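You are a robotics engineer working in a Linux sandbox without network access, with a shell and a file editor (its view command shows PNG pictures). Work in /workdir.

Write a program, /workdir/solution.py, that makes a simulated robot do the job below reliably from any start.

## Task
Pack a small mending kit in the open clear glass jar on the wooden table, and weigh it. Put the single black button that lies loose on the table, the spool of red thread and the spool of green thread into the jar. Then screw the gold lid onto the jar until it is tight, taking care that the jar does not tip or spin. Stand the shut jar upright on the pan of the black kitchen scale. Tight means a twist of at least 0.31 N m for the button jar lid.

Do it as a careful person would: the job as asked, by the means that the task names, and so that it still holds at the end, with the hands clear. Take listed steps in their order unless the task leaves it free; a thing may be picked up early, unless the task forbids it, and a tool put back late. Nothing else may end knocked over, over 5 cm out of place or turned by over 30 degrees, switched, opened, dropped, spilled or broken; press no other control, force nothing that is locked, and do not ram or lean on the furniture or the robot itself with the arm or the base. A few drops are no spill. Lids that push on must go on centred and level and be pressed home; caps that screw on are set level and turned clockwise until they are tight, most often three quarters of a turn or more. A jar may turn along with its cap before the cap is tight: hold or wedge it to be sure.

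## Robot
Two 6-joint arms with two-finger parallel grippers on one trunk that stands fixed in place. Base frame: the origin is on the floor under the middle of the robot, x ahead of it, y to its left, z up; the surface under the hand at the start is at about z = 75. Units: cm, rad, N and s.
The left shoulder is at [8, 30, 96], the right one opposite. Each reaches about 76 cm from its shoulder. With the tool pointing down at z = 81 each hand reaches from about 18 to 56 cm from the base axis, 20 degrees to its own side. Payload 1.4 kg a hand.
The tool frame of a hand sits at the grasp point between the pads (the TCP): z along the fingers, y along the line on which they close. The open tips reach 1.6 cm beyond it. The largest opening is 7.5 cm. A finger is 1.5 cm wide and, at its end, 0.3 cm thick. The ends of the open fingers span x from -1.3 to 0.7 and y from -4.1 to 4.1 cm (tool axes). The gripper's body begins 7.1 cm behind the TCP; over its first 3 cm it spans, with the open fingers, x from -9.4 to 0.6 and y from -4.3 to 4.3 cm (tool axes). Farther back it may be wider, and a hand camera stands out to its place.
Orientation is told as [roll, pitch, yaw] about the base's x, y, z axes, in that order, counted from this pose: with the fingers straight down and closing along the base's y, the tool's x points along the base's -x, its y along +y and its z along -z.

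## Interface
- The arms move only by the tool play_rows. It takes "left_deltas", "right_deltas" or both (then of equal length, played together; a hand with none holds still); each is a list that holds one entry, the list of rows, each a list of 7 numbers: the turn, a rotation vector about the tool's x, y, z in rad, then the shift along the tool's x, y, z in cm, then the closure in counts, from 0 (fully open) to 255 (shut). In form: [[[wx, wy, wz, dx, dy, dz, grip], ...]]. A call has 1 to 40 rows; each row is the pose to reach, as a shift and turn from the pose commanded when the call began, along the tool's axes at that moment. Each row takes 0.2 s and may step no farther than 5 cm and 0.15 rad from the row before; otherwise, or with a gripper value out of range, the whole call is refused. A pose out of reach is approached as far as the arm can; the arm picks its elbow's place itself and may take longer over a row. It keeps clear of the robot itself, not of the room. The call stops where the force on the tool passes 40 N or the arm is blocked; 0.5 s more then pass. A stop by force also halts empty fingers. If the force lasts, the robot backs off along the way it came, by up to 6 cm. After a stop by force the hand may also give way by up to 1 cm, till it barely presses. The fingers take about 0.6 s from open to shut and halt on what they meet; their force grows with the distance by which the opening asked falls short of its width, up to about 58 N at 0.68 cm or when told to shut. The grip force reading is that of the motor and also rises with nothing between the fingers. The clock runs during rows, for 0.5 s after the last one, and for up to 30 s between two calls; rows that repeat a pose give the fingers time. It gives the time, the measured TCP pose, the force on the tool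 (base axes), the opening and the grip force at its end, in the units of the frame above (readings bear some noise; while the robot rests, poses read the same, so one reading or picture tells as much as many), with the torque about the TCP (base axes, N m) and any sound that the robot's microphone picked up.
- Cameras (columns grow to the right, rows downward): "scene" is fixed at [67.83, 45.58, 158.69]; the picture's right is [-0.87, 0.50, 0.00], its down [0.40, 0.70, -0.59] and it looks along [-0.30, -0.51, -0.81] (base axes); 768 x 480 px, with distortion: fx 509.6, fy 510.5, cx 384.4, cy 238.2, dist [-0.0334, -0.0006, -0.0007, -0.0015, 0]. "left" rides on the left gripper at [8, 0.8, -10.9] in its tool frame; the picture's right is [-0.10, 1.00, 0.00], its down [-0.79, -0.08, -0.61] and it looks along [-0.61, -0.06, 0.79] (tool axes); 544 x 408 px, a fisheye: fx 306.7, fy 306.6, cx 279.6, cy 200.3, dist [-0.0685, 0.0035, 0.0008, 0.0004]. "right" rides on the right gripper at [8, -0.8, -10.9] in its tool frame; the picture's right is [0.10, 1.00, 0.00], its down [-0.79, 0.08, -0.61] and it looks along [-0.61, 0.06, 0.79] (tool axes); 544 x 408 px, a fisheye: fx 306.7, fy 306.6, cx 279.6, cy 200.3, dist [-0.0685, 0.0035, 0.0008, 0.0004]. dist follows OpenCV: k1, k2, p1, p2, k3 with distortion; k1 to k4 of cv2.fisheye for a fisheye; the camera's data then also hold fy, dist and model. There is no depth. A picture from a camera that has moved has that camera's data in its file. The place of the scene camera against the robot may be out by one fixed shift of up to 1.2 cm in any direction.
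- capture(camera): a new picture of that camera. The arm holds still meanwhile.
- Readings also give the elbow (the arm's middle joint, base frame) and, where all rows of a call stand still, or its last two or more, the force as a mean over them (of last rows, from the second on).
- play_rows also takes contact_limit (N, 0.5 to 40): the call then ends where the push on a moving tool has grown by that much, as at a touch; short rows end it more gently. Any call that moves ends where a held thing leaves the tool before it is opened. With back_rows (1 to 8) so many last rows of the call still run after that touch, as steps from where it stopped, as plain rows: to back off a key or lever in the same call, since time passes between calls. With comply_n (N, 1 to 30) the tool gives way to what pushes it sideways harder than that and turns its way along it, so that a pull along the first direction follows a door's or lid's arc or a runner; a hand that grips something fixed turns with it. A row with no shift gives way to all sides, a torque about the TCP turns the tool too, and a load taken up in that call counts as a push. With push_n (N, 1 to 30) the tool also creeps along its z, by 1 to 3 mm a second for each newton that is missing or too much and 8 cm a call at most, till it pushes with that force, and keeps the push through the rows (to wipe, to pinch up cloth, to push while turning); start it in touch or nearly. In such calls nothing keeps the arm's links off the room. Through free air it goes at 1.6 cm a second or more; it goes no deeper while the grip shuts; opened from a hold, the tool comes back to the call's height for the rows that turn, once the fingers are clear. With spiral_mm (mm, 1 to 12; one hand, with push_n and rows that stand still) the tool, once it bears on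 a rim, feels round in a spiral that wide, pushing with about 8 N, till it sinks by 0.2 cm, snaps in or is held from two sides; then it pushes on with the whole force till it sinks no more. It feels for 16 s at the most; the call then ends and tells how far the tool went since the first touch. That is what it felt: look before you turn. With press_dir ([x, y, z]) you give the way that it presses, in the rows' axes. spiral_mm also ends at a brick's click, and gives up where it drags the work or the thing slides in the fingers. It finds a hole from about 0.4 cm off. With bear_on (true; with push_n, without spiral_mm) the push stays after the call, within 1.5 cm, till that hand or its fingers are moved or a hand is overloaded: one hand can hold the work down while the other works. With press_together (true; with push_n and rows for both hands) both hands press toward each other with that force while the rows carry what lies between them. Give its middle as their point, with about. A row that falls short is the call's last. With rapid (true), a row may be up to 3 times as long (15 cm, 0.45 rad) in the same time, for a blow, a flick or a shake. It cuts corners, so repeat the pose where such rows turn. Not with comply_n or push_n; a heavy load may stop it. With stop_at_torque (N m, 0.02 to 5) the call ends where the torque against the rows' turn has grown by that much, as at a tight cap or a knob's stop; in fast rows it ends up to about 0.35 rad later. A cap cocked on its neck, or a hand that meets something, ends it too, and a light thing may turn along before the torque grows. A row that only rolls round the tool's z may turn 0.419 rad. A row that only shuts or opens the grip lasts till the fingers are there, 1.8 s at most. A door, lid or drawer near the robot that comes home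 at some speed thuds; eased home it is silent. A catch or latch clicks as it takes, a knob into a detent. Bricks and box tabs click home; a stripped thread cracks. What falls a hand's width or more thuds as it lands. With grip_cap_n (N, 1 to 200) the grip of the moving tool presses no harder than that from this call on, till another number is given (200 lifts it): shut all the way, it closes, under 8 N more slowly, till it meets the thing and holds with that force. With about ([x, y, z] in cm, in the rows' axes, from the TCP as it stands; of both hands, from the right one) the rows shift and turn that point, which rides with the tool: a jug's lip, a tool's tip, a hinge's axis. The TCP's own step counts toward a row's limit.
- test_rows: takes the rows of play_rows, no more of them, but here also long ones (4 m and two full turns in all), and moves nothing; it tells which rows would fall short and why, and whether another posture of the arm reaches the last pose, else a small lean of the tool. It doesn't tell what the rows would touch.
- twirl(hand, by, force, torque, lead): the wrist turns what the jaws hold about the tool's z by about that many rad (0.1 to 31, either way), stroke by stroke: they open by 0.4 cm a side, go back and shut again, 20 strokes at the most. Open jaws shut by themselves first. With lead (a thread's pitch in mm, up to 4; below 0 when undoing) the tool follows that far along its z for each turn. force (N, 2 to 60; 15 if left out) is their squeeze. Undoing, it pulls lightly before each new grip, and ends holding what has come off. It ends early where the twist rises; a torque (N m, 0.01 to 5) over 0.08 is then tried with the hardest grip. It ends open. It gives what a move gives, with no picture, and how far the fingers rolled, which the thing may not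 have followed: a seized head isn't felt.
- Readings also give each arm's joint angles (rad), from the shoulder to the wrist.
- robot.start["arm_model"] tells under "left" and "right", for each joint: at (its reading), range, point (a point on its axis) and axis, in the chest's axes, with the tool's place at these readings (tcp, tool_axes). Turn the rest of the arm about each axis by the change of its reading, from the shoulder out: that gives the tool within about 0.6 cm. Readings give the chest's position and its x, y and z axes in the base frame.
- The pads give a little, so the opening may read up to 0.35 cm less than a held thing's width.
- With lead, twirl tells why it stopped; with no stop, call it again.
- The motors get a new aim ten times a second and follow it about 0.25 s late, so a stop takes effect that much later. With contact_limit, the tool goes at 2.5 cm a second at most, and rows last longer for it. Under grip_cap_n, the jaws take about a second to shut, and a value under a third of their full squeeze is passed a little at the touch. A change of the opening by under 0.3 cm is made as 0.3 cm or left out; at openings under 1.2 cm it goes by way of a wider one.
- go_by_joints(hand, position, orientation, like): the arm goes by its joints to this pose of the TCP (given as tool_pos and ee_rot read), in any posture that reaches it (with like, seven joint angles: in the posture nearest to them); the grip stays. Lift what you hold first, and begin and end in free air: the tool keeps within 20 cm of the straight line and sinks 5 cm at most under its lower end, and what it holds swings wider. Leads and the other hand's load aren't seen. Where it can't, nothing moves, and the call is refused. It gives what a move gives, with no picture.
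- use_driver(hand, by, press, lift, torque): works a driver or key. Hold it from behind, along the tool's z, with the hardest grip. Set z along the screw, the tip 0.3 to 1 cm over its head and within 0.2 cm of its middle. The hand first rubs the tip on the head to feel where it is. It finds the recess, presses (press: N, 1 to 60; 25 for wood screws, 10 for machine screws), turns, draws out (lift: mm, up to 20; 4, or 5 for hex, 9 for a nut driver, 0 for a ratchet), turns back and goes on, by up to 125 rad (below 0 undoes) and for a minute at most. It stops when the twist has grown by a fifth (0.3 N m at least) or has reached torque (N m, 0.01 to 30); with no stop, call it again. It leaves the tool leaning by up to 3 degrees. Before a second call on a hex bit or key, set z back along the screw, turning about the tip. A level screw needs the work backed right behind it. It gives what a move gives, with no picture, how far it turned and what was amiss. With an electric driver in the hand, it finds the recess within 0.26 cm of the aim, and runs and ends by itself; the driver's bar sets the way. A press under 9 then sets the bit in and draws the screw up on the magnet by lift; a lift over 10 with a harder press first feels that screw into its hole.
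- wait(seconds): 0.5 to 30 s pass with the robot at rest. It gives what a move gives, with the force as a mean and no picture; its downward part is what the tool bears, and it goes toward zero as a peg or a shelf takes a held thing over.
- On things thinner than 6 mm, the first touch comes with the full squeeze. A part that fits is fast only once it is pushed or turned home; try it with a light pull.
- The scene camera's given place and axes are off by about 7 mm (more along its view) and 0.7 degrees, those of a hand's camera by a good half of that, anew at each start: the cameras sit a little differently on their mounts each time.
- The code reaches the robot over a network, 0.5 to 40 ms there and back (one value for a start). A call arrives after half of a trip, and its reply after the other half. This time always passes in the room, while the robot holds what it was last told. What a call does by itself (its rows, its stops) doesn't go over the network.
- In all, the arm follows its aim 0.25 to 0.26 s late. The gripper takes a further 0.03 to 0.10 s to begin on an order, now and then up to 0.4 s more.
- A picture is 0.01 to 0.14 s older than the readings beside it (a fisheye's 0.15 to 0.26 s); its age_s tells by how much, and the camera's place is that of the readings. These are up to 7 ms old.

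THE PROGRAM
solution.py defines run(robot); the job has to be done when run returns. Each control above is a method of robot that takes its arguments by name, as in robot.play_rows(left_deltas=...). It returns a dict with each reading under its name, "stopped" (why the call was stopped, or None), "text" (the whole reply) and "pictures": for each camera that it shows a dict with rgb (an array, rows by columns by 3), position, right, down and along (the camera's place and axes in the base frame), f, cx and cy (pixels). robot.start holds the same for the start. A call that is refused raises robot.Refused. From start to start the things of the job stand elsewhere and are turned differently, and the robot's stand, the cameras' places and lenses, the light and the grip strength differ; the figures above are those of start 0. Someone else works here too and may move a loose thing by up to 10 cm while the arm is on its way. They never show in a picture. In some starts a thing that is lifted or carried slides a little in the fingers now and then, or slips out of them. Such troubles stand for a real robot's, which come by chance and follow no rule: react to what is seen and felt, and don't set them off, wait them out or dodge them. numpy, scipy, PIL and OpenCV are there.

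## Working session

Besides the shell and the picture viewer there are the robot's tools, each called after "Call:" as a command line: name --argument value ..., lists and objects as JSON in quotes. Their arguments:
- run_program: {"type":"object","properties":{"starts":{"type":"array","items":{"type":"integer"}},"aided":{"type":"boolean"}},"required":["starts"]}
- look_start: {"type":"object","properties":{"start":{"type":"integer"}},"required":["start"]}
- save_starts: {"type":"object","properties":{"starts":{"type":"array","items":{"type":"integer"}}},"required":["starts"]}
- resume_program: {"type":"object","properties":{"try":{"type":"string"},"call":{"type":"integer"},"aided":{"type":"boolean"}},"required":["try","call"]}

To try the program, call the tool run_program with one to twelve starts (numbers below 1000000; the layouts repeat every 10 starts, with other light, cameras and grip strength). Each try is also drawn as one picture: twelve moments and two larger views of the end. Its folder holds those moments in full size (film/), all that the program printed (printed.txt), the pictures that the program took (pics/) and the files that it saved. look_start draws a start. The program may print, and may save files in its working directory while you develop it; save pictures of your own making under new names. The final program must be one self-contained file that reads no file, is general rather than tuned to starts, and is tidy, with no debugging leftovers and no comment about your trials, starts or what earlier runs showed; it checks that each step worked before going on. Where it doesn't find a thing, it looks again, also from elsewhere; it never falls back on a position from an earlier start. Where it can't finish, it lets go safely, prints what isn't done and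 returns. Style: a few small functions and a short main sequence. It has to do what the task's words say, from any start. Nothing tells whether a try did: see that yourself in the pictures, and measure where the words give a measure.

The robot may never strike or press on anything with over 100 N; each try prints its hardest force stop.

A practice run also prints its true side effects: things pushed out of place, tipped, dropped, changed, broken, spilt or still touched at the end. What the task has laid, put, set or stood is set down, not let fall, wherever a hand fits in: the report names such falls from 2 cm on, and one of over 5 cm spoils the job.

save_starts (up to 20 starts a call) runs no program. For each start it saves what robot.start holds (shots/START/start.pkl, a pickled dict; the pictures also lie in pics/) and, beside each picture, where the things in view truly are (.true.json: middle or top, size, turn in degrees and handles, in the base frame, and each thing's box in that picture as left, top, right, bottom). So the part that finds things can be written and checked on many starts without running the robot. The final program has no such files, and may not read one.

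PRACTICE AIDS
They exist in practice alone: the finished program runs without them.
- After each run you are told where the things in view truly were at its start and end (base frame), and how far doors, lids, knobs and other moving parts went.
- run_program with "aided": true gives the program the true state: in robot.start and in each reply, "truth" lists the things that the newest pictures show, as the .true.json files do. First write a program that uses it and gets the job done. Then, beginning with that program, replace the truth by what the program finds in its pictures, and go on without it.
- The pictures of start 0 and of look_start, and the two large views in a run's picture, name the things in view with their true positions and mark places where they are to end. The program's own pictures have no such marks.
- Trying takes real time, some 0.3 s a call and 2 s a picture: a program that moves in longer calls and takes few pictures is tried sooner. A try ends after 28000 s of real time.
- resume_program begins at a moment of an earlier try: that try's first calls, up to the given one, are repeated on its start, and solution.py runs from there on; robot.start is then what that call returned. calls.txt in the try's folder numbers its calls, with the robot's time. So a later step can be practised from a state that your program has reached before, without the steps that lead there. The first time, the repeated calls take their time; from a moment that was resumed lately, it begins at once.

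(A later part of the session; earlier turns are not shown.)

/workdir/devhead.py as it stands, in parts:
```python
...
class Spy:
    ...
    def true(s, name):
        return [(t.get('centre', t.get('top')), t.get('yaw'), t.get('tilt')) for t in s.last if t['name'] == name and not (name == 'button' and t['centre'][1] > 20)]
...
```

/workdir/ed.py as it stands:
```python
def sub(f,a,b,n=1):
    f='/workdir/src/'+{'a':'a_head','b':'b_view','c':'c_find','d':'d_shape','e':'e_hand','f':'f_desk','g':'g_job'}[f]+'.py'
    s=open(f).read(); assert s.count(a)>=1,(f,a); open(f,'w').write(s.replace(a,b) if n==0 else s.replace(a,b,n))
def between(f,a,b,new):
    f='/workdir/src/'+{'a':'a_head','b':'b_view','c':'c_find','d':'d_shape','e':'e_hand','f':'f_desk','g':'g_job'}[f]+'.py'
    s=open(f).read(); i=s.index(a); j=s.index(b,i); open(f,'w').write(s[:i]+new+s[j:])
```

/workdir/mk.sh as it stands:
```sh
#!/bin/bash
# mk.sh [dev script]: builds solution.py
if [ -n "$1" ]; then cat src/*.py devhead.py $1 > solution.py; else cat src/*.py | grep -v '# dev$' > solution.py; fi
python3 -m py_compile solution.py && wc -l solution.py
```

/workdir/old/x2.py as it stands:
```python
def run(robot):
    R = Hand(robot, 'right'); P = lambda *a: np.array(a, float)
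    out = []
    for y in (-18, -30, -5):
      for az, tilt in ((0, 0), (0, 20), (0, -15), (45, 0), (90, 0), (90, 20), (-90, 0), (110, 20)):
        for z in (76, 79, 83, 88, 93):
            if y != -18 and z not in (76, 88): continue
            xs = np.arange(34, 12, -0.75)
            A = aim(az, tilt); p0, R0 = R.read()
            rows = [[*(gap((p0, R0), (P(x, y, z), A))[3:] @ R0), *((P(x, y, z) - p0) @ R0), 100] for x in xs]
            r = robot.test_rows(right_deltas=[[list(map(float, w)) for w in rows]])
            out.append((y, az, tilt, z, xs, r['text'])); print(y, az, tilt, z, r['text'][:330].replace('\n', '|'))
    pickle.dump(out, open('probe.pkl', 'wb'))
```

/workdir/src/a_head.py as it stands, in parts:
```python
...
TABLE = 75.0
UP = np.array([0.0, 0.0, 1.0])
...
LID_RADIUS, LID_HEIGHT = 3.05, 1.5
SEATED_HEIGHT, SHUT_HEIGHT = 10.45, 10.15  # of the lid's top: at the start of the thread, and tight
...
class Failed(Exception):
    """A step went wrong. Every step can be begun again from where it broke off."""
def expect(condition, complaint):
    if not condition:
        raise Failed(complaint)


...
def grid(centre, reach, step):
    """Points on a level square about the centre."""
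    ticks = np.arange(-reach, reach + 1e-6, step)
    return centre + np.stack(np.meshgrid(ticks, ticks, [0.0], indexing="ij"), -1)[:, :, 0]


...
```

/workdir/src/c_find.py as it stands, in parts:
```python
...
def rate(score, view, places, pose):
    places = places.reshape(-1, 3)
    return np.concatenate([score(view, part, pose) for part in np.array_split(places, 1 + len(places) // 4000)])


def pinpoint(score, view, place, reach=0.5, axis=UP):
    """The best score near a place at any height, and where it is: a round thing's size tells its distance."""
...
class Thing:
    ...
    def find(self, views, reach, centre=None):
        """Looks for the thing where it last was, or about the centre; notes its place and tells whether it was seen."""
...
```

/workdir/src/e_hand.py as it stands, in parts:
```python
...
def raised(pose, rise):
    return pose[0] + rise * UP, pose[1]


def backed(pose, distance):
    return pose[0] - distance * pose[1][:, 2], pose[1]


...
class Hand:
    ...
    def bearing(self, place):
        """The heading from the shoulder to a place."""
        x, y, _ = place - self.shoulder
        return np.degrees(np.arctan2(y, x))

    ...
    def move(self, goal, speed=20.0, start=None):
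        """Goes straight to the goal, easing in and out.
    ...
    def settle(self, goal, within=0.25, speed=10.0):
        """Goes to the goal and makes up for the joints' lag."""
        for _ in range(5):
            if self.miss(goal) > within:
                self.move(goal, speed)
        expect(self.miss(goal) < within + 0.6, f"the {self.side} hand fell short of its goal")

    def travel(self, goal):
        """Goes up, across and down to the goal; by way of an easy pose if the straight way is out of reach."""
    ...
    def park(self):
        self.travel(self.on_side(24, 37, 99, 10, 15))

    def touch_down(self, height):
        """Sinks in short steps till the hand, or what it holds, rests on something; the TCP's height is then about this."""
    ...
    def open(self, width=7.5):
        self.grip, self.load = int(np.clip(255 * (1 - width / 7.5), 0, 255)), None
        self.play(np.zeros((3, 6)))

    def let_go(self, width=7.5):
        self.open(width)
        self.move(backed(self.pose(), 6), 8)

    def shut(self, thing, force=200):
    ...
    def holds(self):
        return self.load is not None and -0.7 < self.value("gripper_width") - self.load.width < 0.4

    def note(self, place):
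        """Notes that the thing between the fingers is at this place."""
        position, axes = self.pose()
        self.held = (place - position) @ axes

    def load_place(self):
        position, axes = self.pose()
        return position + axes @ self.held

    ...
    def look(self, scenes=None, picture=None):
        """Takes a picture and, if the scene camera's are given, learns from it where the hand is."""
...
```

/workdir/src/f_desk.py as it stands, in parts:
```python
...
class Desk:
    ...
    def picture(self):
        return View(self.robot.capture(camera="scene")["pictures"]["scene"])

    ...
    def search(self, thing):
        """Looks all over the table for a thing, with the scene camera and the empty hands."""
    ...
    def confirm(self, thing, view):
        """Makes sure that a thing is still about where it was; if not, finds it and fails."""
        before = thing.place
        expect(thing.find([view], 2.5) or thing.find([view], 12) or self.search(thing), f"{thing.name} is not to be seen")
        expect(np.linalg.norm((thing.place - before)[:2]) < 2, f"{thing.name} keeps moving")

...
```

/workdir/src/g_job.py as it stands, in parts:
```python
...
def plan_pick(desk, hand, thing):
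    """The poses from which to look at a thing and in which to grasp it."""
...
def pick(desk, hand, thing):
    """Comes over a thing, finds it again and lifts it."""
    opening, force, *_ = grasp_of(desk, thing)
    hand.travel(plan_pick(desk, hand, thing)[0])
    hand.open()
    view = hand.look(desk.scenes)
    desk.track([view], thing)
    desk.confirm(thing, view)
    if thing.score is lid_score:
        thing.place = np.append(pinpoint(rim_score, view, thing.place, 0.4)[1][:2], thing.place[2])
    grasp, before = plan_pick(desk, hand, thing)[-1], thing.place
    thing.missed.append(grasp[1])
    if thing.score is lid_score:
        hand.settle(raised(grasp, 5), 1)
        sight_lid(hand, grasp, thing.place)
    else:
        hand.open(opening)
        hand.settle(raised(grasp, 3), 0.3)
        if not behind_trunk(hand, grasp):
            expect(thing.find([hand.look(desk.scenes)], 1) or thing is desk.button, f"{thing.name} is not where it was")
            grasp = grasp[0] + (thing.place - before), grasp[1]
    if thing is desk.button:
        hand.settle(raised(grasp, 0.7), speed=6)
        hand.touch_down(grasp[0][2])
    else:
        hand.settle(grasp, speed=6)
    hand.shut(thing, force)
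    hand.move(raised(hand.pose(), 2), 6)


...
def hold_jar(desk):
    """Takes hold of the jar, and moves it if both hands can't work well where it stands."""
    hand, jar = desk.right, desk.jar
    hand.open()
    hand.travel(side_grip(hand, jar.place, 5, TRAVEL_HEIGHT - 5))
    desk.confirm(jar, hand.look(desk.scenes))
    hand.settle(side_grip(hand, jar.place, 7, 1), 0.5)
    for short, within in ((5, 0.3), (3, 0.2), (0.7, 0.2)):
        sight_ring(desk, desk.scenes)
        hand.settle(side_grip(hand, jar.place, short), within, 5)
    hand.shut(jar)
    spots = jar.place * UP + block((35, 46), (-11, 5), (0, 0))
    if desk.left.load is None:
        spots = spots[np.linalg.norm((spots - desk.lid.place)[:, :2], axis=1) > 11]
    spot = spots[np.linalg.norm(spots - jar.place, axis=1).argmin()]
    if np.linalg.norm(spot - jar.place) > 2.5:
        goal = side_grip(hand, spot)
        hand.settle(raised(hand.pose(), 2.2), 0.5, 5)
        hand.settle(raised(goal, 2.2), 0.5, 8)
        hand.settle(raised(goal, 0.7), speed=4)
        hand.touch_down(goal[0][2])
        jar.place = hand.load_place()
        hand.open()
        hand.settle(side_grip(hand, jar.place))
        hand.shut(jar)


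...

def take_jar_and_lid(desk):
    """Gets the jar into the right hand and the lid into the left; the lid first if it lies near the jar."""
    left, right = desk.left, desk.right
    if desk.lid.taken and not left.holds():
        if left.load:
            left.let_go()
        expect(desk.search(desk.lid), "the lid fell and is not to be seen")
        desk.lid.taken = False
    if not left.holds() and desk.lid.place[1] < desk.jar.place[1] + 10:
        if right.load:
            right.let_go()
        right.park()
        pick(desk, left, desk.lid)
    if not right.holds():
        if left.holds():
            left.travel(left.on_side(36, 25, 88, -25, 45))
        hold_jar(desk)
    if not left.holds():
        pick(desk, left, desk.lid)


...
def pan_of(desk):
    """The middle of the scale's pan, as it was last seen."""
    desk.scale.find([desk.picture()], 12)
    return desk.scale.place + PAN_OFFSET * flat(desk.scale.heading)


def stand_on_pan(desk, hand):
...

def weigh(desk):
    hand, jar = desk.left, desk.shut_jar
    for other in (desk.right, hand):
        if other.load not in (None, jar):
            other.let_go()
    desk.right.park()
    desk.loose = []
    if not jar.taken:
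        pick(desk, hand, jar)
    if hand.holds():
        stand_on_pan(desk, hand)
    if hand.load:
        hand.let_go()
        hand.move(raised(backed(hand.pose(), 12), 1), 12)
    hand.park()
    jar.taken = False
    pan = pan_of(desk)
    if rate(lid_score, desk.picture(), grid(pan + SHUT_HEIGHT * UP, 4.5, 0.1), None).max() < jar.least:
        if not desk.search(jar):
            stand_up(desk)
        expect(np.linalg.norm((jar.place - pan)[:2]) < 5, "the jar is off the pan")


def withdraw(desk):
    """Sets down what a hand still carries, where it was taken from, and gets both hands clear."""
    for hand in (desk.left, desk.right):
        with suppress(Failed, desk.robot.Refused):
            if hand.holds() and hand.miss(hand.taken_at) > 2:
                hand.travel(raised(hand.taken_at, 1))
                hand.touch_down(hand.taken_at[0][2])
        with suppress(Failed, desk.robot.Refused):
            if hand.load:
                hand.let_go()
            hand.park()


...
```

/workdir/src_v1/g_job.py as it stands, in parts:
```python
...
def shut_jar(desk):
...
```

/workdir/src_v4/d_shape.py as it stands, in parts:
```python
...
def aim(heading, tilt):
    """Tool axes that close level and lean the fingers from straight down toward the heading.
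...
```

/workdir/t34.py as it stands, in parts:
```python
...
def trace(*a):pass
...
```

```bash
cd /workdir && cat devhead.py && cat tr.py && ./mk.sh x2.py
```

```text
# ======== dev
import pickle, sys, io
REPLAY = None
np.set_printoptions(suppress=True, linewidth=220, precision=2)
LOG = []
class Spy:
    def __init__(s, robot):
        s.robot, s.start, s.Refused, s.truth, s.n, s.t, s.last = robot, robot.start, robot.Refused, {}, 0, 0, []
        s.old = []; global SPY; SPY = s
        if REPLAY:
            d = '/workdir/runs/' + REPLAY[0]; s.old = pickle.load(open(d + '/log.pkl', 'rb'))[:REPLAY[1]]
            try: s.start = pickle.load(open(d + '/start.pkl', 'rb'))
            except OSError: s.start = pickle.load(open('/workdir/shots/%s/start.pkl' % d.split('start')[-1], 'rb'))
            sys.stdout, s.out = io.StringIO(), sys.stdout
        pickle.dump({a: ({c: dict(p) for c, p in b.items()} if a == 'pictures' else b) for a, b in s.start.items()}, open('start.pkl', 'wb'))
        s.note(s.start)
    def note(s, r):
        T = r.get('truth')
        if T:
            s.last = T['things'] if isinstance(T, dict) else T
    def true(s, name):
        return [(t.get('centre', t.get('top')), t.get('yaw'), t.get('tilt')) for t in s.last if t['name'] == name and not (name == 'button' and t['centre'][1] > 20)]
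    def lid(s):
        j, l = s.true('button jar'), s.true('button jar lid')
        return f"TRUE {np.subtract(l[0][0], j[0][0]).round(1).tolist()} tilt {l[0][2]} jar {j[0][2]}" if j and l else ''
    def __getattr__(s, name):
        def call(**k):
            if s.n < len(s.old):
                assert s.old[s.n]['name'] == name, (s.n, name, s.old[s.n]['name'])
                r = s.old[s.n]['r']
                if s.n == len(s.old) - 1: sys.stdout = s.out
            else: r = getattr(s.robot, name)(**k)
            s.n += 1; s.note(r); s.t = r.get('t', getattr(s, 't', 0))
            LOG.append(dict(name=name, args=k, r={a: ({c: dict(p) for c, p in b.items()} if a == 'pictures' else b) for a, b in r.items()}))
            if name not in ('capture', 'test_rows'):
                x = [t for t in r['text'].split('\n') if t and not t.startswith(('left_', 'right_', 'chest', 't:', 'truth')) and 'joints allow' not in t and 'stops so far' not in t]
                if x or r['stopped']: trace('!', r['stopped'] or x[0][-110:])
            return r
        return call
TRACE = []
def trace(*a):
    f = lambda x: '%.2f' % x if isinstance(x, (float, np.floating)) or getattr(x, 'shape', 1) == () else '[' + ' '.join(map(f, x)) + ']' if isinstance(x, (list, tuple, np.ndarray)) else str(x)
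    TRACE.append(f"#{SPY.n} t{getattr(SPY, 't', 0):.0f} " + ' '.join(map(f, a)))
P = lambda *a: np.array(a, float)
job = run
def run(robot):
    robot = Spy(robot)
    try: job(robot)
    finally:
        pickle.dump(LOG, open('log.pkl', 'wb')); open('trace.txt', 'w').write('\n'.join(TRACE) + '\n')
# tr.py GLOB: what was unusual in each trace
import sys,glob,re
for d in sorted(glob.glob('runs/'+sys.argv[1])):
    T=open(d+'/trace.txt').read().split('\n'); out=[];tw=[];lids=[]
    for l in T:
        w=l.split()
        if len(w)<3: continue
        k=w[2]; vec=lambda: list(map(float,re.search(r'\[(.*?)\]',l).group(1).split()))
        if k=='twist': tw.append(w); continue
        if k=='fix' and (max(map(abs,vec()[:3]))<1.0 or int(w[0][1:])<25): continue
        if k=='find':
            m=re.search(r' (-?\d\.\d\d) \[.*\] (\S+) (\S+)$',l)
            if m.group(3) in('1.50','11'): continue
            if float(m.group(1))>0.5 and m.group(3) not in ('12','42'): continue
        if k in('choose','mount','ring','held','STEP','greenness','carry','match'): continue
        if k=='shut' and float(w[4])>1.9: continue
        if k=='touch' and abs(float(w[4]))<0.6: continue
        if k=='mouth' and float(w[3])>0.5 and max(map(abs,vec()[:2]))<0.3: continue
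        if k=='sight' and float(w[3])>0.5 and max(map(abs,vec()))<0.7: continue
        if k=='inside' and float(w[-1]): continue
        if k=='lid': lids.append('%.1f'%vec()[2]); continue
        if k=='!' and 'thud' in l: l=w[0]+' thud'
        out.append(re.sub(r' t\d+ ',' ',l).replace('the ','').replace('spool of ','').replace(' thread','')[:90])
    print('==',d[5:],open(d+'/printed.txt').read().strip()[-300:],'lid',' '.join(lids[:12]),'twist',' '.join(tw[-1][3:7]) if tw else '')
    print('  ',' | '.join(out[:int(sys.argv[2]) if len(sys.argv)>2 else 14]))
1202 solution.py
```

Call:
run_program --starts '[101,147,116]' --aided true

```text
start 101: the program ran to its end; ended at 900 s after 577 calls; force stops 0; side effects: button jar tipped; picture: runs/032_start101/film.png
truly, at the start (base frame, cm): button middle [28.6, -16.9, 75.2], turned 157.0 degrees; button jar middle [40.7, 0.9, 79.9], turned 133.0 degrees; thread spool middle [47.1, -18.0, 77.1], turned 128.0 degrees; thread spool middle [29.6, -23.9, 77.1], turned 110.0 degrees; kitchen scale pan top [69.8, 14.8, 76.8], turned -96.0 degrees; button jar lid middle [41.0, 20.0, 75.7], turned -180.0 degrees; button middle [53.7, 34.0, 76.6], turned 116.0 degrees; button middle [53.7, 34.0, 75.9], turned 180.0 degrees; button middle [54.3, 32.9, 76.2], turned -69.0 degrees; button dish middle [55.0, 34.0, 77.1], turned -180.0 degrees; button middle [54.3, 35.1, 76.2], turned 5.0 degrees; button middle [55.7, 32.9, 76.6], turned 42.0 degrees; blank card middle [55.0, -28.0, 75.0], turned -102.0 degrees; button middle [55.7, 35.1, 76.6], turned 79.0 degrees; button middle [55.7, 32.9, 75.9], turned -143.0 degrees; button middle [56.3, 34.0, 76.2], turned -32.0 degrees
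truly, at the end (base frame, cm): button middle [40.5, 17.1, 76.4], turned -44.0 degrees; button jar middle [40.8, 19.5, 78.5], turned -172.0 degrees; thread spool middle [40.5, 18.5, 77.5], turned 151.0 degrees; thread spool middle [40.1, 21.9, 77.1], turned 72.0 degrees; kitchen scale pan top [69.8, 14.8, 76.8], turned -96.0 degrees; button jar lid middle [40.2, 24.0, 78.4], turned -173.0 degrees; button middle [53.7, 34.0, 76.6], turned 116.0 degrees; glue stick middle [57.0, -40.0, 79.8], turned -180.0 degrees; button middle [53.7, 34.0, 75.9], turned 180.0 degrees; button middle [54.3, 35.1, 76.2], turned 5.0 degrees; button middle [54.3, 32.9, 76.2], turned -69.0 degrees; button dish middle [55.0, 34.0, 77.1], turned -180.0 degrees; button middle [55.7, 35.1, 76.6], turned 79.0 degrees; button middle [55.7, 32.9, 76.6], turned 42.0 degrees; button middle [55.7, 32.9, 75.9], turned -143.0 degrees; button middle [56.3, 34.0, 76.2], turned -32.0 degrees
truly, parts that move: kitchen scale tare button slides from 0 (shut) to 2 (open) mm: -0 at the start, -0 to -0 on the way, -0 at the end
Stopped: the shut jar is not to be seen. Not done: stand the jar on the scale.

start 147: the program ran to its end; ended at 595 s after 407 calls; force stops 0; side effects: none; picture: runs/032_start147/film.png
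truly, at the start (base frame, cm): button middle [37.6, -11.6, 75.2], turned 77.0 degrees; button jar middle [37.8, -3.5, 79.9], turned -36.0 degrees; thread spool middle [47.6, -23.9, 77.1], turned 75.0 degrees; thread spool middle [40.9, -33.7, 77.1], turned 75.0 degrees; kitchen scale pan top [74.8, 4.8, 76.8], turned -96.0 degrees; button middle [58.7, 24.0, 76.6], turned 116.0 degrees; button middle [59.3, 25.1, 76.2], turned 5.0 degrees; button dish middle [60.0, 24.0, 77.1], turned -180.0 degrees; button middle [59.3, 22.9, 76.2], turned -69.0 degrees; button jar lid middle [46.0, 10.0, 75.7], turned -180.0 degrees; button middle [60.7, 25.1, 76.6], turned 79.0 degrees; button middle [60.7, 22.9, 76.6], turned 42.0 degrees; blank card middle [60.0, -38.0, 75.0], turned -102.0 degrees; button middle [61.3, 24.0, 76.2], turned -32.0 degrees; blank card middle [61.2, -23.5, 75.0], turned -71.0 degrees; glue stick middle [62.0, -50.0, 79.8], turned -180.0 degrees
truly, at the end (base frame, cm): button middle [73.0, 7.4, 77.4], turned -116.0 degrees; button jar middle [72.2, 5.5, 81.7], turned -58.0 degrees; thread spool middle [72.3, 5.8, 78.6], turned 52.0 degrees; thread spool middle [72.5, 6.8, 81.7], turned 12.0 degrees; kitchen scale pan top [74.8, 4.8, 76.8], turned -96.0 degrees; blank card middle [60.0, -38.0, 75.0], turned -102.0 degrees; button middle [58.7, 24.0, 76.6], turned 116.0 degrees; glue stick middle [62.0, -50.0, 79.8], turned -180.0 degrees; button middle [59.3, 25.1, 76.2], turned 5.0 degrees; button dish middle [60.0, 24.0, 77.1], turned -180.0 degrees; button middle [59.3, 22.9, 76.2], turned -69.0 degrees; button middle [60.7, 25.1, 76.6], turned 79.0 degrees; button middle [60.7, 22.9, 76.6], turned 42.0 degrees; button middle [61.3,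 24.0, 76.2], turned -32.0 degrees; blank card middle [61.2, -23.5, 75.0], turned -71.0 degrees
truly, parts that move: kitchen scale tare button slides from 0 (shut) to 2 (open) mm: -0 at the start, -0 to -0 on the way, -0 at the end; label printer power button slides from 0 (shut) to 2 (open) mm: -0 at the start, -0 to -0 on the way, -0 at the end

start 116: the program ran to its end; ended at 534 s after 365 calls; force stops 0; side effects: none; picture: runs/032_start116/film.png
truly, at the start (base frame, cm): button middle [31.7, -18.6, 75.2], turned -17.0 degrees; button jar middle [37.0, 4.4, 79.9], turned 114.0 degrees; thread spool middle [33.1, -7.2, 77.1], turned 119.0 degrees; thread spool middle [43.6, -24.5, 77.1], turned -92.0 degrees; kitchen scale pan top [69.8, 14.8, 76.8], turned -96.0 degrees; button jar lid middle [41.0, 20.0, 75.7], turned -180.0 degrees; button middle [53.7, 34.0, 76.6], turned 116.0 degrees; button middle [53.7, 34.0, 75.9], turned 180.0 degrees; button middle [54.3, 32.9, 76.2], turned -69.0 degrees; button dish middle [55.0, 34.0, 77.1], turned -180.0 degrees; button middle [54.3, 35.1, 76.2], turned 5.0 degrees; button middle [55.7, 32.9, 76.6], turned 42.0 degrees; blank card middle [55.0, -28.0, 75.0], turned -102.0 degrees; button middle [55.7, 35.1, 76.6], turned 79.0 degrees; button middle [56.3, 34.0, 76.2], turned -32.0 degrees; glue stick middle [57.0, -40.0, 79.8], turned -180.0 degrees
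truly, at the end (base frame, cm): button middle [71.1, 12.5, 78.9], turned 39.0 degrees; button jar middle [69.5, 14.8, 81.7], turned 167.0 degrees; thread spool middle [70.5, 13.4, 79.3], turned 41.0 degrees; thread spool middle [70.0, 14.0, 83.6], turned -13.0 degrees; kitchen scale pan top [69.8, 14.8, 76.8], turned -96.0 degrees; button middle [53.7, 34.0, 76.6], turned 116.0 degrees; button middle [54.3, 35.1, 76.2], turned 5.0 degrees; button middle [54.3, 32.9, 76.2], turned -69.0 degrees; button dish middle [55.0, 34.0, 77.1], turned -180.0 degrees; button middle [55.7, 35.1, 76.6], turned 79.0 degrees; glue stick middle [57.0, -40.0, 79.8], turned -180.0 degrees; button middle [55.7, 32.9, 76.6], turned 42.0 degrees; button middle [56.3, 34.0, 76.2], turned -32.0 degrees; blank card middle [55.0, -28.0, 75.0], turned -102.0 degrees; plotter pen middle [56.7, -46.4, 75.8], turned -103.0 degrees
truly, parts that move: kitchen scale tare button slides from 0 (shut) to 2 (open) mm: -0 at the start, -0 to -0 on the way, -0 at the end; label printer power button slides from 0 (shut) to 2 (open) mm: -0 at the start, -0 to -0 on the way, -0 at the end
```

```bash
cd /workdir && grep -n -A70 TOPPLED runs/032_start101/trace.txt | cut -c1-170 | grep -v ' match \| fix ' | head -70
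```

```text
174:#268 t371 TOPPLED 98.36 [42.76 11.65] TRUE [-0.6, 4.5, -0.1] tilt 91 jar 91
175-#271 t375 find the scale 0.52 [69.09 14.31 76.80] -6.67 12
184-#293 t402 find the shut jar 0.24 [45.29 -12.74 85.15] None 42
193-#314 t441 find the fallen jar 0.75 [41.47 23.47 78.60] 87.22 42
194-#315 t441 choose 1.14 [-90.44 30.00]
195-#316 t441 choose 1.14 [-90.44 30.00]
198-#321 t461 find the fallen jar 0.58 [41.33 23.97 78.60] 92.22 2.50
199-#322 t461 choose 1.14 [-89.69 30.00]
202-#325 t464 find the fallen jar 0.23 [41.30 23.97 78.60] 87.22 1
203-#325 t464 FAILED the fallen jar is not where it was
204-#326 t464 choose 0.00 [-26.64 70.00]
207-#330 t471 find the shut jar 0.11 [45.72 9.18 86.95] None 2.50
208-#330 t471 find the shut jar 0.14 [47.85 8.47 85.15] None 12
217-#353 t504 find the shut jar 0.22 [45.48 18.72 85.15] None 42
218-#353 t504 FAILED the shut jar is not to be seen
219-#354 t504 choose 0.00 [-26.64 70.00]
222-#358 t521 find the shut jar 0.11 [45.44 8.95 86.95] None 2.50
223-#358 t521 find the shut jar 0.14 [47.61 8.17 85.15] None 12
232-#381 t553 find the shut jar 0.22 [46.59 17.82 86.95] None 42
233-#381 t553 FAILED the shut jar is not to be seen
234-#382 t553 choose 0.00 [-26.64 70.00]
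237-#386 t570 find the shut jar 0.10 [45.71 8.93 86.95] None 2.50
238-#386 t570 find the shut jar 0.14 [47.84 8.16 85.15] None 12
```

View /workdir/runs/032_start101/film.png

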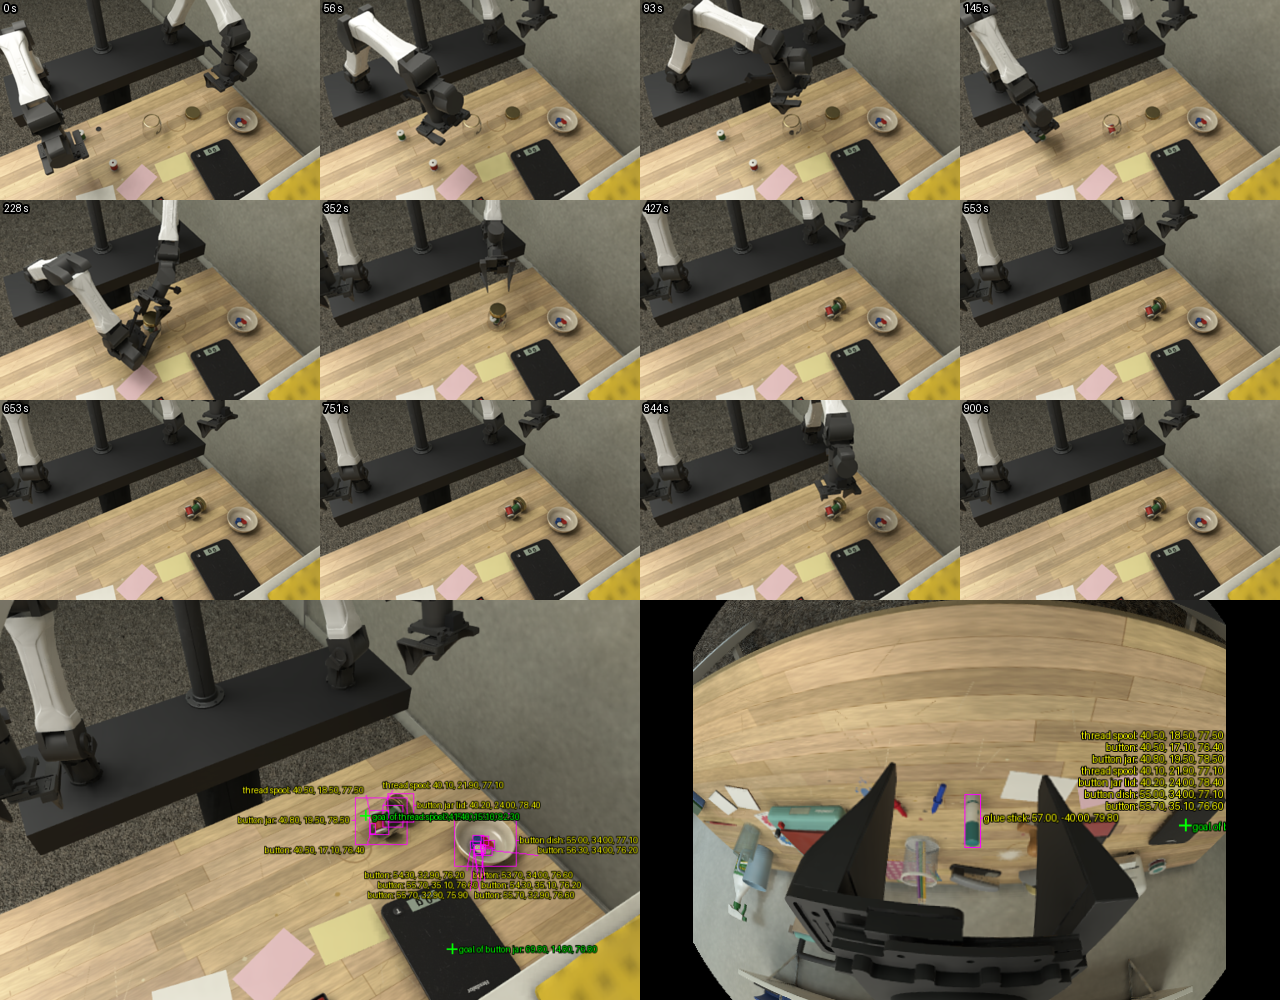

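```bash
cd /workdir && cat > /tmp/e1.py <<'EOF'
import sys; sys.path.insert(0,'/workdir')
from ed import *
between('g','def weigh(desk):','def withdraw(desk):','''def leave_jar(hand):
    if hand.load:
        hand.let_go()
        hand.move(raised(backed(hand.pose(), 12), 1), 12)
    hand.park()


def weigh(desk):
    hand, jar, desk.loose = desk.left, desk.shut_jar, []
    if desk.right.load:
        desk.right.let_go()
    desk.right.park()
    if not (hand.load is jar and hand.holds()):
        leave_jar(hand)
        if not desk.search(jar):
            stand_up(desk)
        if np.linalg.norm((jar.place - pan_of(desk))[:2]) < 5:
            return
        pick(desk, hand, jar)
    stand_on_pan(desk, hand)
    leave_jar(hand)
    over_pan = grid(pan_of(desk) + SHUT_HEIGHT * UP, 4.5, 0.1)
    expect(rate(lid_score, desk.picture(), over_pan, None).max() > jar.least, "the jar is not on the pan")


''')
sub('g','''            expect(thing.find([hand.look(desk.scenes)], 1) or thing is desk.button, f"{thing.name} is not where it was")
''','''            seen = thing.find([hand.look(desk.scenes)], 1)
            expect(seen or thing not in (desk.red, desk.green), f"{thing.name} is not where it was")
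''')
sub('g','''    hand.touch_down(goal[0][2])
    desk.shut_jar.place = hand.load_place()


def stand_up''','''    hand.touch_down(goal[0][2])


def stand_up''')
sub('g','''def take_jar_and_lid(desk):''','''def turn_over(desk):
    """Turns the held lid over in two quarter turns; between them it stands on its edge."""
    hand, spot = desk.left, np.array([34.0, 24.0, TABLE])
    hand.note(hand.load_place() - LID_HEIGHT / 2 * UP)
    held = hand.held

    def pose(height, tilt):
        axes = aim(hand.bearing(spot) - 90, tilt)
        return spot + height * UP - axes @ held, axes

    hand.travel(pose(8, 45))
    hand.settle(pose(6, -45), 0.5, 20)
    hand.look(desk.scenes)
    hand.settle(pose(LID_RADIUS + 0.6, -45), speed=6)
    hand.touch_down(pose(LID_RADIUS, -45)[0][2])
    trace("edge", SPY.true("button jar lid"))  # dev
    hand.open()
    for tilt in (-15, 15, 45):
        hand.settle(pose(LID_RADIUS, tilt))
        trace("swing", tilt, SPY.true("button jar lid"))  # dev
    hand.shut(desk.lid, 45)
    for height, tilt in ((5, 45), (5, -32), (1.8, -32)):
        hand.settle(pose(height, tilt))
    trace("low", SPY.true("button jar lid"))  # dev
    hand.let_go()


def find_fallen_lid(desk):
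    """Finds the lid after it has slipped, and turns it over if it lies on its back."""
    hand, lid = desk.left, desk.lid
    if hand.load:
        hand.let_go()
    expect(desk.search(lid), "the lid fell and is not to be seen")
    hand.travel(plan_pick(desk, hand, lid)[0])
    view = hand.look(desk.scenes)
    desk.confirm(lid, view)
    trace("hollow", rate(hollow_score, view, pinpoint(rim_score, view, lid.place, 0.4)[1], None)[0], SPY.true("button jar lid"))  # dev
    if rate(hollow_score, view, pinpoint(rim_score, view, lid.place, 0.4)[1], None)[0] > 0.5:
        pick(desk, hand, lid)
        with suppress(Failed):
            turn_over(desk)
        hand.open()
        raise Failed("the lid lies on its back")
    lid.taken = False


def take_jar_and_lid(desk):''')
sub('g','''        if left.load:
            left.let_go()
        expect(desk.search(desk.lid), "the lid fell and is not to be seen")
        desk.lid.taken = False
''','''        find_fallen_lid(desk)
''')
EOF
python3 /tmp/e1.py
cat > x4.py <<'EOF'

# rehearsal: the lid is laid on its back first, and the jar stays empty
def put_in(desk, thing):
    if thing is desk.button:
        pick(desk, desk.left, desk.lid)
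        turn_over(desk)
        desk.left.park(); desk.picture()
        trace("FLIPPED", SPY.true("button jar lid"))
def screw(desk): pass
def weigh(desk): pass
EOF
./mk.sh x4.py
```

```text
1234 solution.py
```

Call:
run_program --starts '[100,103]' --aided true

```text
start 100: the program ran to its end; ended at 514 s after 339 calls; force stops 0; side effects: none; picture: runs/033_start100/film.png
truly, at the start (base frame, cm): button middle [29.3, -6.5, 75.2], turned 44.0 degrees; button jar middle [43.1, 1.0, 79.9], turned -104.0 degrees; thread spool middle [47.7, -27.2, 77.1], turned 169.0 degrees; thread spool middle [38.0, -19.4, 77.1], turned -147.0 degrees; kitchen scale pan top [69.8, 4.8, 76.8], turned -96.0 degrees; button middle [53.7, 24.0, 76.6], turned 116.0 degrees; button middle [54.3, 25.1, 76.2], turned 5.0 degrees; button middle [53.7, 24.0, 75.9], turned 180.0 degrees; button dish middle [55.0, 24.0, 77.1], turned -180.0 degrees; button middle [54.3, 22.9, 76.2], turned -69.0 degrees; button middle [55.7, 25.1, 76.6], turned 79.0 degrees; button middle [55.7, 22.9, 76.6], turned 42.0 degrees; button middle [56.3, 24.0, 76.2], turned -32.0 degrees; blank card middle [55.0, -38.0, 75.0], turned -102.0 degrees; blank card middle [56.2, -23.5, 75.0], turned -71.0 degrees; button jar lid middle [41.0, 10.0, 75.7], turned -180.0 degrees
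truly, at the end (base frame, cm): button middle [29.3, -6.5, 75.2], turned 44.0 degrees; button jar middle [43.0, 0.5, 79.9], turned -108.0 degrees; thread spool middle [47.7, -27.2, 77.1], turned 169.0 degrees; thread spool middle [38.0, -19.4, 77.1], turned -147.0 degrees; kitchen scale pan top [69.8, 4.8, 76.8], turned -96.0 degrees; button middle [53.7, 24.0, 76.6], turned 116.0 degrees; blank card middle [55.0, -38.0, 75.0], turned -102.0 degrees; glue stick middle [57.0, -50.0, 79.8], turned -180.0 degrees; button middle [54.3, 25.1, 76.2], turned 5.0 degrees; button dish middle [55.0, 24.0, 77.1], turned -180.0 degrees; button middle [54.3, 22.9, 76.2], turned -69.0 degrees; button middle [55.7, 25.1, 76.6], turned 79.0 degrees; button middle [55.7, 22.9, 76.6], turned 42.0 degrees; button middle [56.3, 24.0, 76.2], turned -32.0 degrees; button jar lid middle [43.0, 0.5, 84.7], turned -95.0 degrees; blank card middle [56.2, -23.5, 75.0], turned -71.0 degrees
truly, parts that move: kitchen scale tare button slides from 0 (shut) to 2 (open) mm: -0 at the start, -0 to -0 on the way, -0 at the end; label printer power button slides from 0 (shut) to 2 (open) mm: -0 at the start, -0 to -0 on the way, -0 at the end

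start 103: the program ran to its end; ended at 398 s after 254 calls; force stops 0; side effects: none; picture: runs/033_start103/film.png
truly, at the start (base frame, cm): button middle [19.1, -1.9, 75.2], turned -65.0 degrees; button jar middle [37.2, 3.3, 79.9], turned -161.0 degrees; thread spool middle [35.5, -12.1, 77.1], turned -161.0 degrees; thread spool middle [35.0, -27.3, 77.1], turned -86.0 degrees; kitchen scale pan top [64.8, 14.8, 76.8], turned -96.0 degrees; button middle [48.7, 34.0, 76.6], turned 116.0 degrees; button middle [49.3, 32.9, 76.2], turned -69.0 degrees; button jar lid middle [36.0, 20.0, 75.7], turned -180.0 degrees; button middle [48.7, 34.0, 75.9], turned 180.0 degrees; button dish middle [50.0, 34.0, 77.1], turned -180.0 degrees; blank card middle [50.0, -28.0, 75.0], turned -102.0 degrees; button middle [49.3, 35.1, 76.2], turned 5.0 degrees; button middle [50.7, 32.9, 76.6], turned 42.0 degrees; button middle [50.7, 35.1, 76.6], turned 79.0 degrees; glue stick middle [52.0, -40.0, 79.8], turned -180.0 degrees; button middle [51.3, 34.0, 76.2], turned -32.0 degrees
truly, at the end (base frame, cm): button middle [19.1, -1.9, 75.2], turned -65.0 degrees; button jar middle [37.4, 2.9, 79.9], turned -162.0 degrees; thread spool middle [35.5, -12.1, 77.1], turned -161.0 degrees; thread spool middle [35.0, -27.3, 77.1], turned -86.0 degrees; kitchen scale pan top [64.8, 14.8, 76.8], turned -96.0 degrees; button jar lid middle [23.6, 33.4, 75.7], turned 176.0 degrees; button middle [48.7, 34.0, 76.6], turned 116.0 degrees; glue stick middle [52.0, -40.0, 79.8], turned -180.0 degrees; button middle [48.7, 34.0, 75.9], turned 180.0 degrees; button middle [49.3, 35.1, 76.2], turned 5.0 degrees; button middle [49.3, 32.9, 76.2], turned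 -69.0 degrees; button dish middle [50.0, 34.0, 77.1], turned -180.0 degrees; button middle [50.7, 35.1, 76.6], turned 79.0 degrees; button middle [50.7, 32.9, 76.6], turned 42.0 degrees; button middle [50.7, 32.9, 75.9], turned -143.0 degrees; button middle [51.3, 34.0, 76.2], turned -32.0 degrees
truly, parts that move: kitchen scale tare button slides from 0 (shut) to 2 (open) mm: -0 at the start, -0 to -0 on the way, -0 at the end
Stopped: there is no room to get at the lid. Not done: put the button into the jar; put the spool of red thread into the jar; put the spool of green thread into the jar; set the lid on the jar; screw it tight; stand the jar on the scale.
```

```bash
cd /workdir && for s in 100 103; do echo == $s; grep -v ' match \| fix \| choose \|1.50$\| 11$\| ring \| mount' runs/033_start$s/trace.txt | cut -c1-150 | sed -n '9,75p'; done
```

```text
== 100
#31 t60 find the lid 0.70 [40.45 11.46 76.45] None 2.50
#35 t64 sight 0.62 [-0.11 0.14 0.44]
#40 t72 shut left 6.00 40.00
#54 t92 touch left -0.23 2 [-1.60 0.70 3.50]
#54 t92 edge [[[34.70 22.80 78.00] 167.00 91]]
#58 t98 swing -15 [[[35.20 22.80 78.00] 168.00 90]]
#60 t100 swing 15 [[[35.20 22.80 78.00] 168.00 90]]
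#61 t102 swing 45 [[[35.10 22.80 78.00] 168.00 90]]
#62 t104 shut left 5.92 40.70
#67 t112 low [[[34.80 23.30 77.70] -157.00 167]]
#72 t123 FLIPPED [[[34.70 23.20 75.70] -157.00 180]]
#72 t123 STEP put the spool of red thread into the jar
#72 t123 STEP put the spool of green thread into the jar
#72 t123 STEP set the lid on the jar
#93 t150 find the lid 0.79 [33.98 24.48 76.45] None 42
#98 t161 find the lid 0.76 [33.98 24.53 76.45] None 2.50
#98 t161 hollow 0.90 [[[34.70 23.20 75.70] -157.00 180]]
#101 t162 find the lid 0.76 [33.97 24.54 76.45] None 2.50
#105 t166 sight 0.76 [-0.07 0.00 0.39]
#111 t176 shut left 0.00 32.10
#113 t180 FAILED the fingers missed the lid
#136 t212 find the lid 0.79 [33.56 25.17 76.45] None 42
#141 t223 find the lid 0.83 [33.63 25.08 76.45] None 2.50
#141 t223 hollow 0.94 [[[34.30 23.90 75.70] -149.00 180]]
#144 t225 find the lid 0.82 [33.63 25.07 76.45] None 2.50
#148 t229 sight 0.80 [0.05 -0.00 0.38]
#150 t233 shut left 5.96 40.30
#162 t250 touch left -0.56 2 [-2.50 2.40 4.60]
#162 t250 edge [[[34.40 22.70 78.10] 167.00 89]]
#166 t256 swing -15 [[[34.40 22.70 78.10] 167.00 89]]
#167 t258 swing 15 [[[34.40 22.70 78.10] 167.00 89]]
#169 t260 swing 45 [[[34.40 22.70 78.10] 167.00 89]]
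#170 t264 shut left 0.00 19.10
#172 t267 ! d as far as the arm can: row 4 (row 4: joint 6 at its end (1 is at the shoulder); short by 0.6 cm and 0.0 rad)
#173 t268 FAILED the lid lies on its back
#196 t303 find the lid 0.78 [35.00 26.94 76.45] None 42
#201 t313 find the lid 0.67 [34.90 27.05 76.45] None 2.50
#201 t313 hollow 0.87 [[[34.40 22.70 78.10] 167.00 89]]
#204 t315 find the lid 0.68 [34.90 27.04 76.45] None 2.50
#208 t319 sight 0.77 [0.13 0.28 0.25]
#211 t324 shut left 6.01 40.50
#226 t348 touch left -0.65 2 [-2.40 0.30 5.20]
#226 t348 edge [[[34.60 22.80 78.00] -13.00 90]]
#229 t352 swing -15 [[[34.40 22.80 78.10] -13.00 90]]
#230 t354 swing 15 [[[34.40 22.80 78.10] -13.00 90]]
#232 t357 swing 45 [[[34.40 22.80 78.10] -13.00 90]]
#233 t359 shut left 5.94 40.80
#239 t368 low [[[34.80 23.10 77.50] -55.00 18]]
#242 t373 FAILED the lid lies on its back
#265 t408 find the lid 0.74 [34.47 24.45 76.45] None 42
#270 t418 find the lid 0.72 [34.37 24.59 76.45] None 2.50
#270 t418 hollow 0.04 [[[35.00 23.30 75.70] -43.00 0]]
#274 t425 find the jar 0.80 [42.45 2.47 83.20] None 2.50
#290 t443 shut right 7.06 57.70
#293 t444 find the lid 0.72 [34.36 24.61 76.45] None 2.50
#297 t448 sight 0.61 [0.16 -0.05 0.12]
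#300 t454 shut left 5.96 40.60
#307 t465 lid 0.62 [-1.27 0.19 2.49] 12 TRUE [-0.1, 1.1, 7.4] tilt 11 jar 0
#309 t468 lid 0.66 [-0.99 -0.01 2.14] 12 TRUE [-0.2, 0.7, 7.1] tilt 11 jar 0
#315 t476 lid 0.60 [0.84 0.52 0.75] 0 TRUE [0.8, -0.7, 5.7] tilt 1 jar 0
#315 t476 FAILED the lid does not go onto the neck
#322 t484 lid 0.59 [-0.90 -0.07 2.78] 12 TRUE [-0.3, 0.7, 7.6] tilt 11 jar 0
#326 t489 lid 0.63 [-0.73 0.11 2.18] 12 TRUE [-0.1, 0.6, 7.0] tilt 11 jar 0
#332 t497 lid 0.62 [0.04 -0.03 -0.02] 0 TRUE [0.1, -0.1, 4.8] tilt 1 jar 1
#333 t499 STEP screw it tight
#333 t499 STEP stand the jar on the scale
== 103
#31 t60 find the lid 0.65 [36.35 21.13 76.45] None 2.50
#35 t63 sight 0.62 [-0.17 0.13 0.14]
#41 t72 shut left 5.85 43.80
#46 t85 ! the left forearm leant on something, up to 9 N
#47 t86 ! the left forearm leant on something, up to 14 N
#48 t87 ! the left forearm leant on something, up to 21 N
#49 t88 ! the left forearm leant on something, up to 25 N
#50 t89 ! the left forearm leant on something, up to 28 N
#52 t92 ! stopped in row 6 (left hand): the arm was blocked (forearm on something outside); the commanded pose is now the measured one
#52 t92 FAILED the left hand stopped (stopped in row 6 (left hand): the arm was blocked (forearm on something outside); the commanded pose is now the 
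#54 t96 ! hardest press of base, trunk or arm so far: 45 N
#55 t98 ! hardest press of base, trunk or arm so far: 45 N
#56 t98 find the lid 0.03 [38.72 19.50 76.45] None 2.50
#56 t98 find the lid 0.05 [40.66 31.45 76.45] None 12
#57 t99 ! hardest press of base, trunk or arm so far: 45 N
#58 t102 ! hardest press of base, trunk or arm so far: 45 N
#59 t103 ! hardest press of base, trunk or arm so far: 45 N
#60 t105 ! hardest press of base, trunk or arm so far: 45 N
#61 t106 ! hardest press of base, trunk or arm so far: 45 N
#63 t107 ! hardest press of base, trunk or arm so far: 45 N
#64 t110 ! hardest press of base, trunk or arm so far: 45 N
#65 t110 ! hardest press of base, trunk or arm so far: 45 N
#67 t112 ! hardest press of base, trunk or arm so far: 45 N
#68 t115 ! hardest press of base, trunk or arm so far: 45 N
#69 t116 ! hardest press of base, trunk or arm so far: 45 N
#70 t119 ! hardest press of base, trunk or arm so far: 45 N
#71 t119 ! hardest press of base, trunk or arm so far: 45 N
#73 t121 ! hardest press of base, trunk or arm so far: 45 N
#74 t123 ! hardest press of base, trunk or arm so far: 45 N
#75 t124 ! hardest press of base, trunk or arm so far: 45 N
#77 t125 ! hardest press of base, trunk or arm so far: 45 N
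#78 t129 ! hardest press of base, trunk or arm so far: 45 N
#79 t129 find the lid 0.74 [26.24 24.54 76.45] None 42
#79 t129 FAILED the lid keeps moving
#81 t136 ! hardest press of base, trunk or arm so far: 45 N
#82 t140 ! hardest press of base, trunk or arm so far: 45 N
#83 t141 ! hardest press of base, trunk or arm so far: 45 N
#84 t142 ! hardest press of base, trunk or arm so far: 45 N
#85 t142 find the lid 0.74 [26.02 24.47 76.45] None 2.50
#87 t145 ! hardest press of base, trunk or arm so far: 45 N
#88 t146 ! hardest press of base, trunk or arm so far: 45 N
#89 t146 sight 0.66 [0.12 -0.19 0.23]
#90 t148 ! hardest press of base, trunk or arm so far: 45 N
#91 t149 ! hardest press of base, trunk or arm so far: 45 N
#92 t151 ! hardest press of base, trunk or arm so far: 45 N
#92 t151 shut left 5.98 41.40
#93 t153 ! hardest press of base, trunk or arm so far: 45 N
#94 t155 ! hardest press of base, trunk or arm so far: 45 N
#95 t157 ! hardest press of base, trunk or arm so far: 45 N
#96 t158 ! hardest press of base, trunk or arm so far: 45 N
#97 t162 ! the left forearm leant on something, up to 8 N
#98 t163 ! the left forearm leant on something, up to 16 N
#99 t164 ! the left forearm leant on something, up to 20 N
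#100 t165 ! the left forearm leant on something, up to 20 N
#101 t166 ! the left forearm leant on something, up to 23 N
#103 t169 ! stopped in row 5 (left hand): the arm was blocked (forearm on something outside); the commanded pose is now the measured one
#103 t169 FAILED the left hand stopped (stopped in row 5 (left hand): the arm was blocked (forearm on something outside); the commanded pose is now th
#105 t171 ! the left forearm leant on something, up to 4 N
#106 t174 ! hardest press of base, trunk or arm so far: 45 N
#107 t175 ! hardest press of base, trunk or arm so far: 45 N
#108 t177 ! heard: thud
#109 t177 find the lid 0.13 [25.27 27.22 76.45] None 2.50
#109 t177 find the lid 0.25 [25.06 27.46 76.45] None 12
#110 t178 ! hardest press of base, trunk or arm so far: 45 N
#111 t182 ! hardest press of base, trunk or arm so far: 45 N
#112 t183 ! hardest press of base, trunk or arm so far: 45 N
#113 t186 ! hardest press of base, trunk or arm so far: 45 N
```

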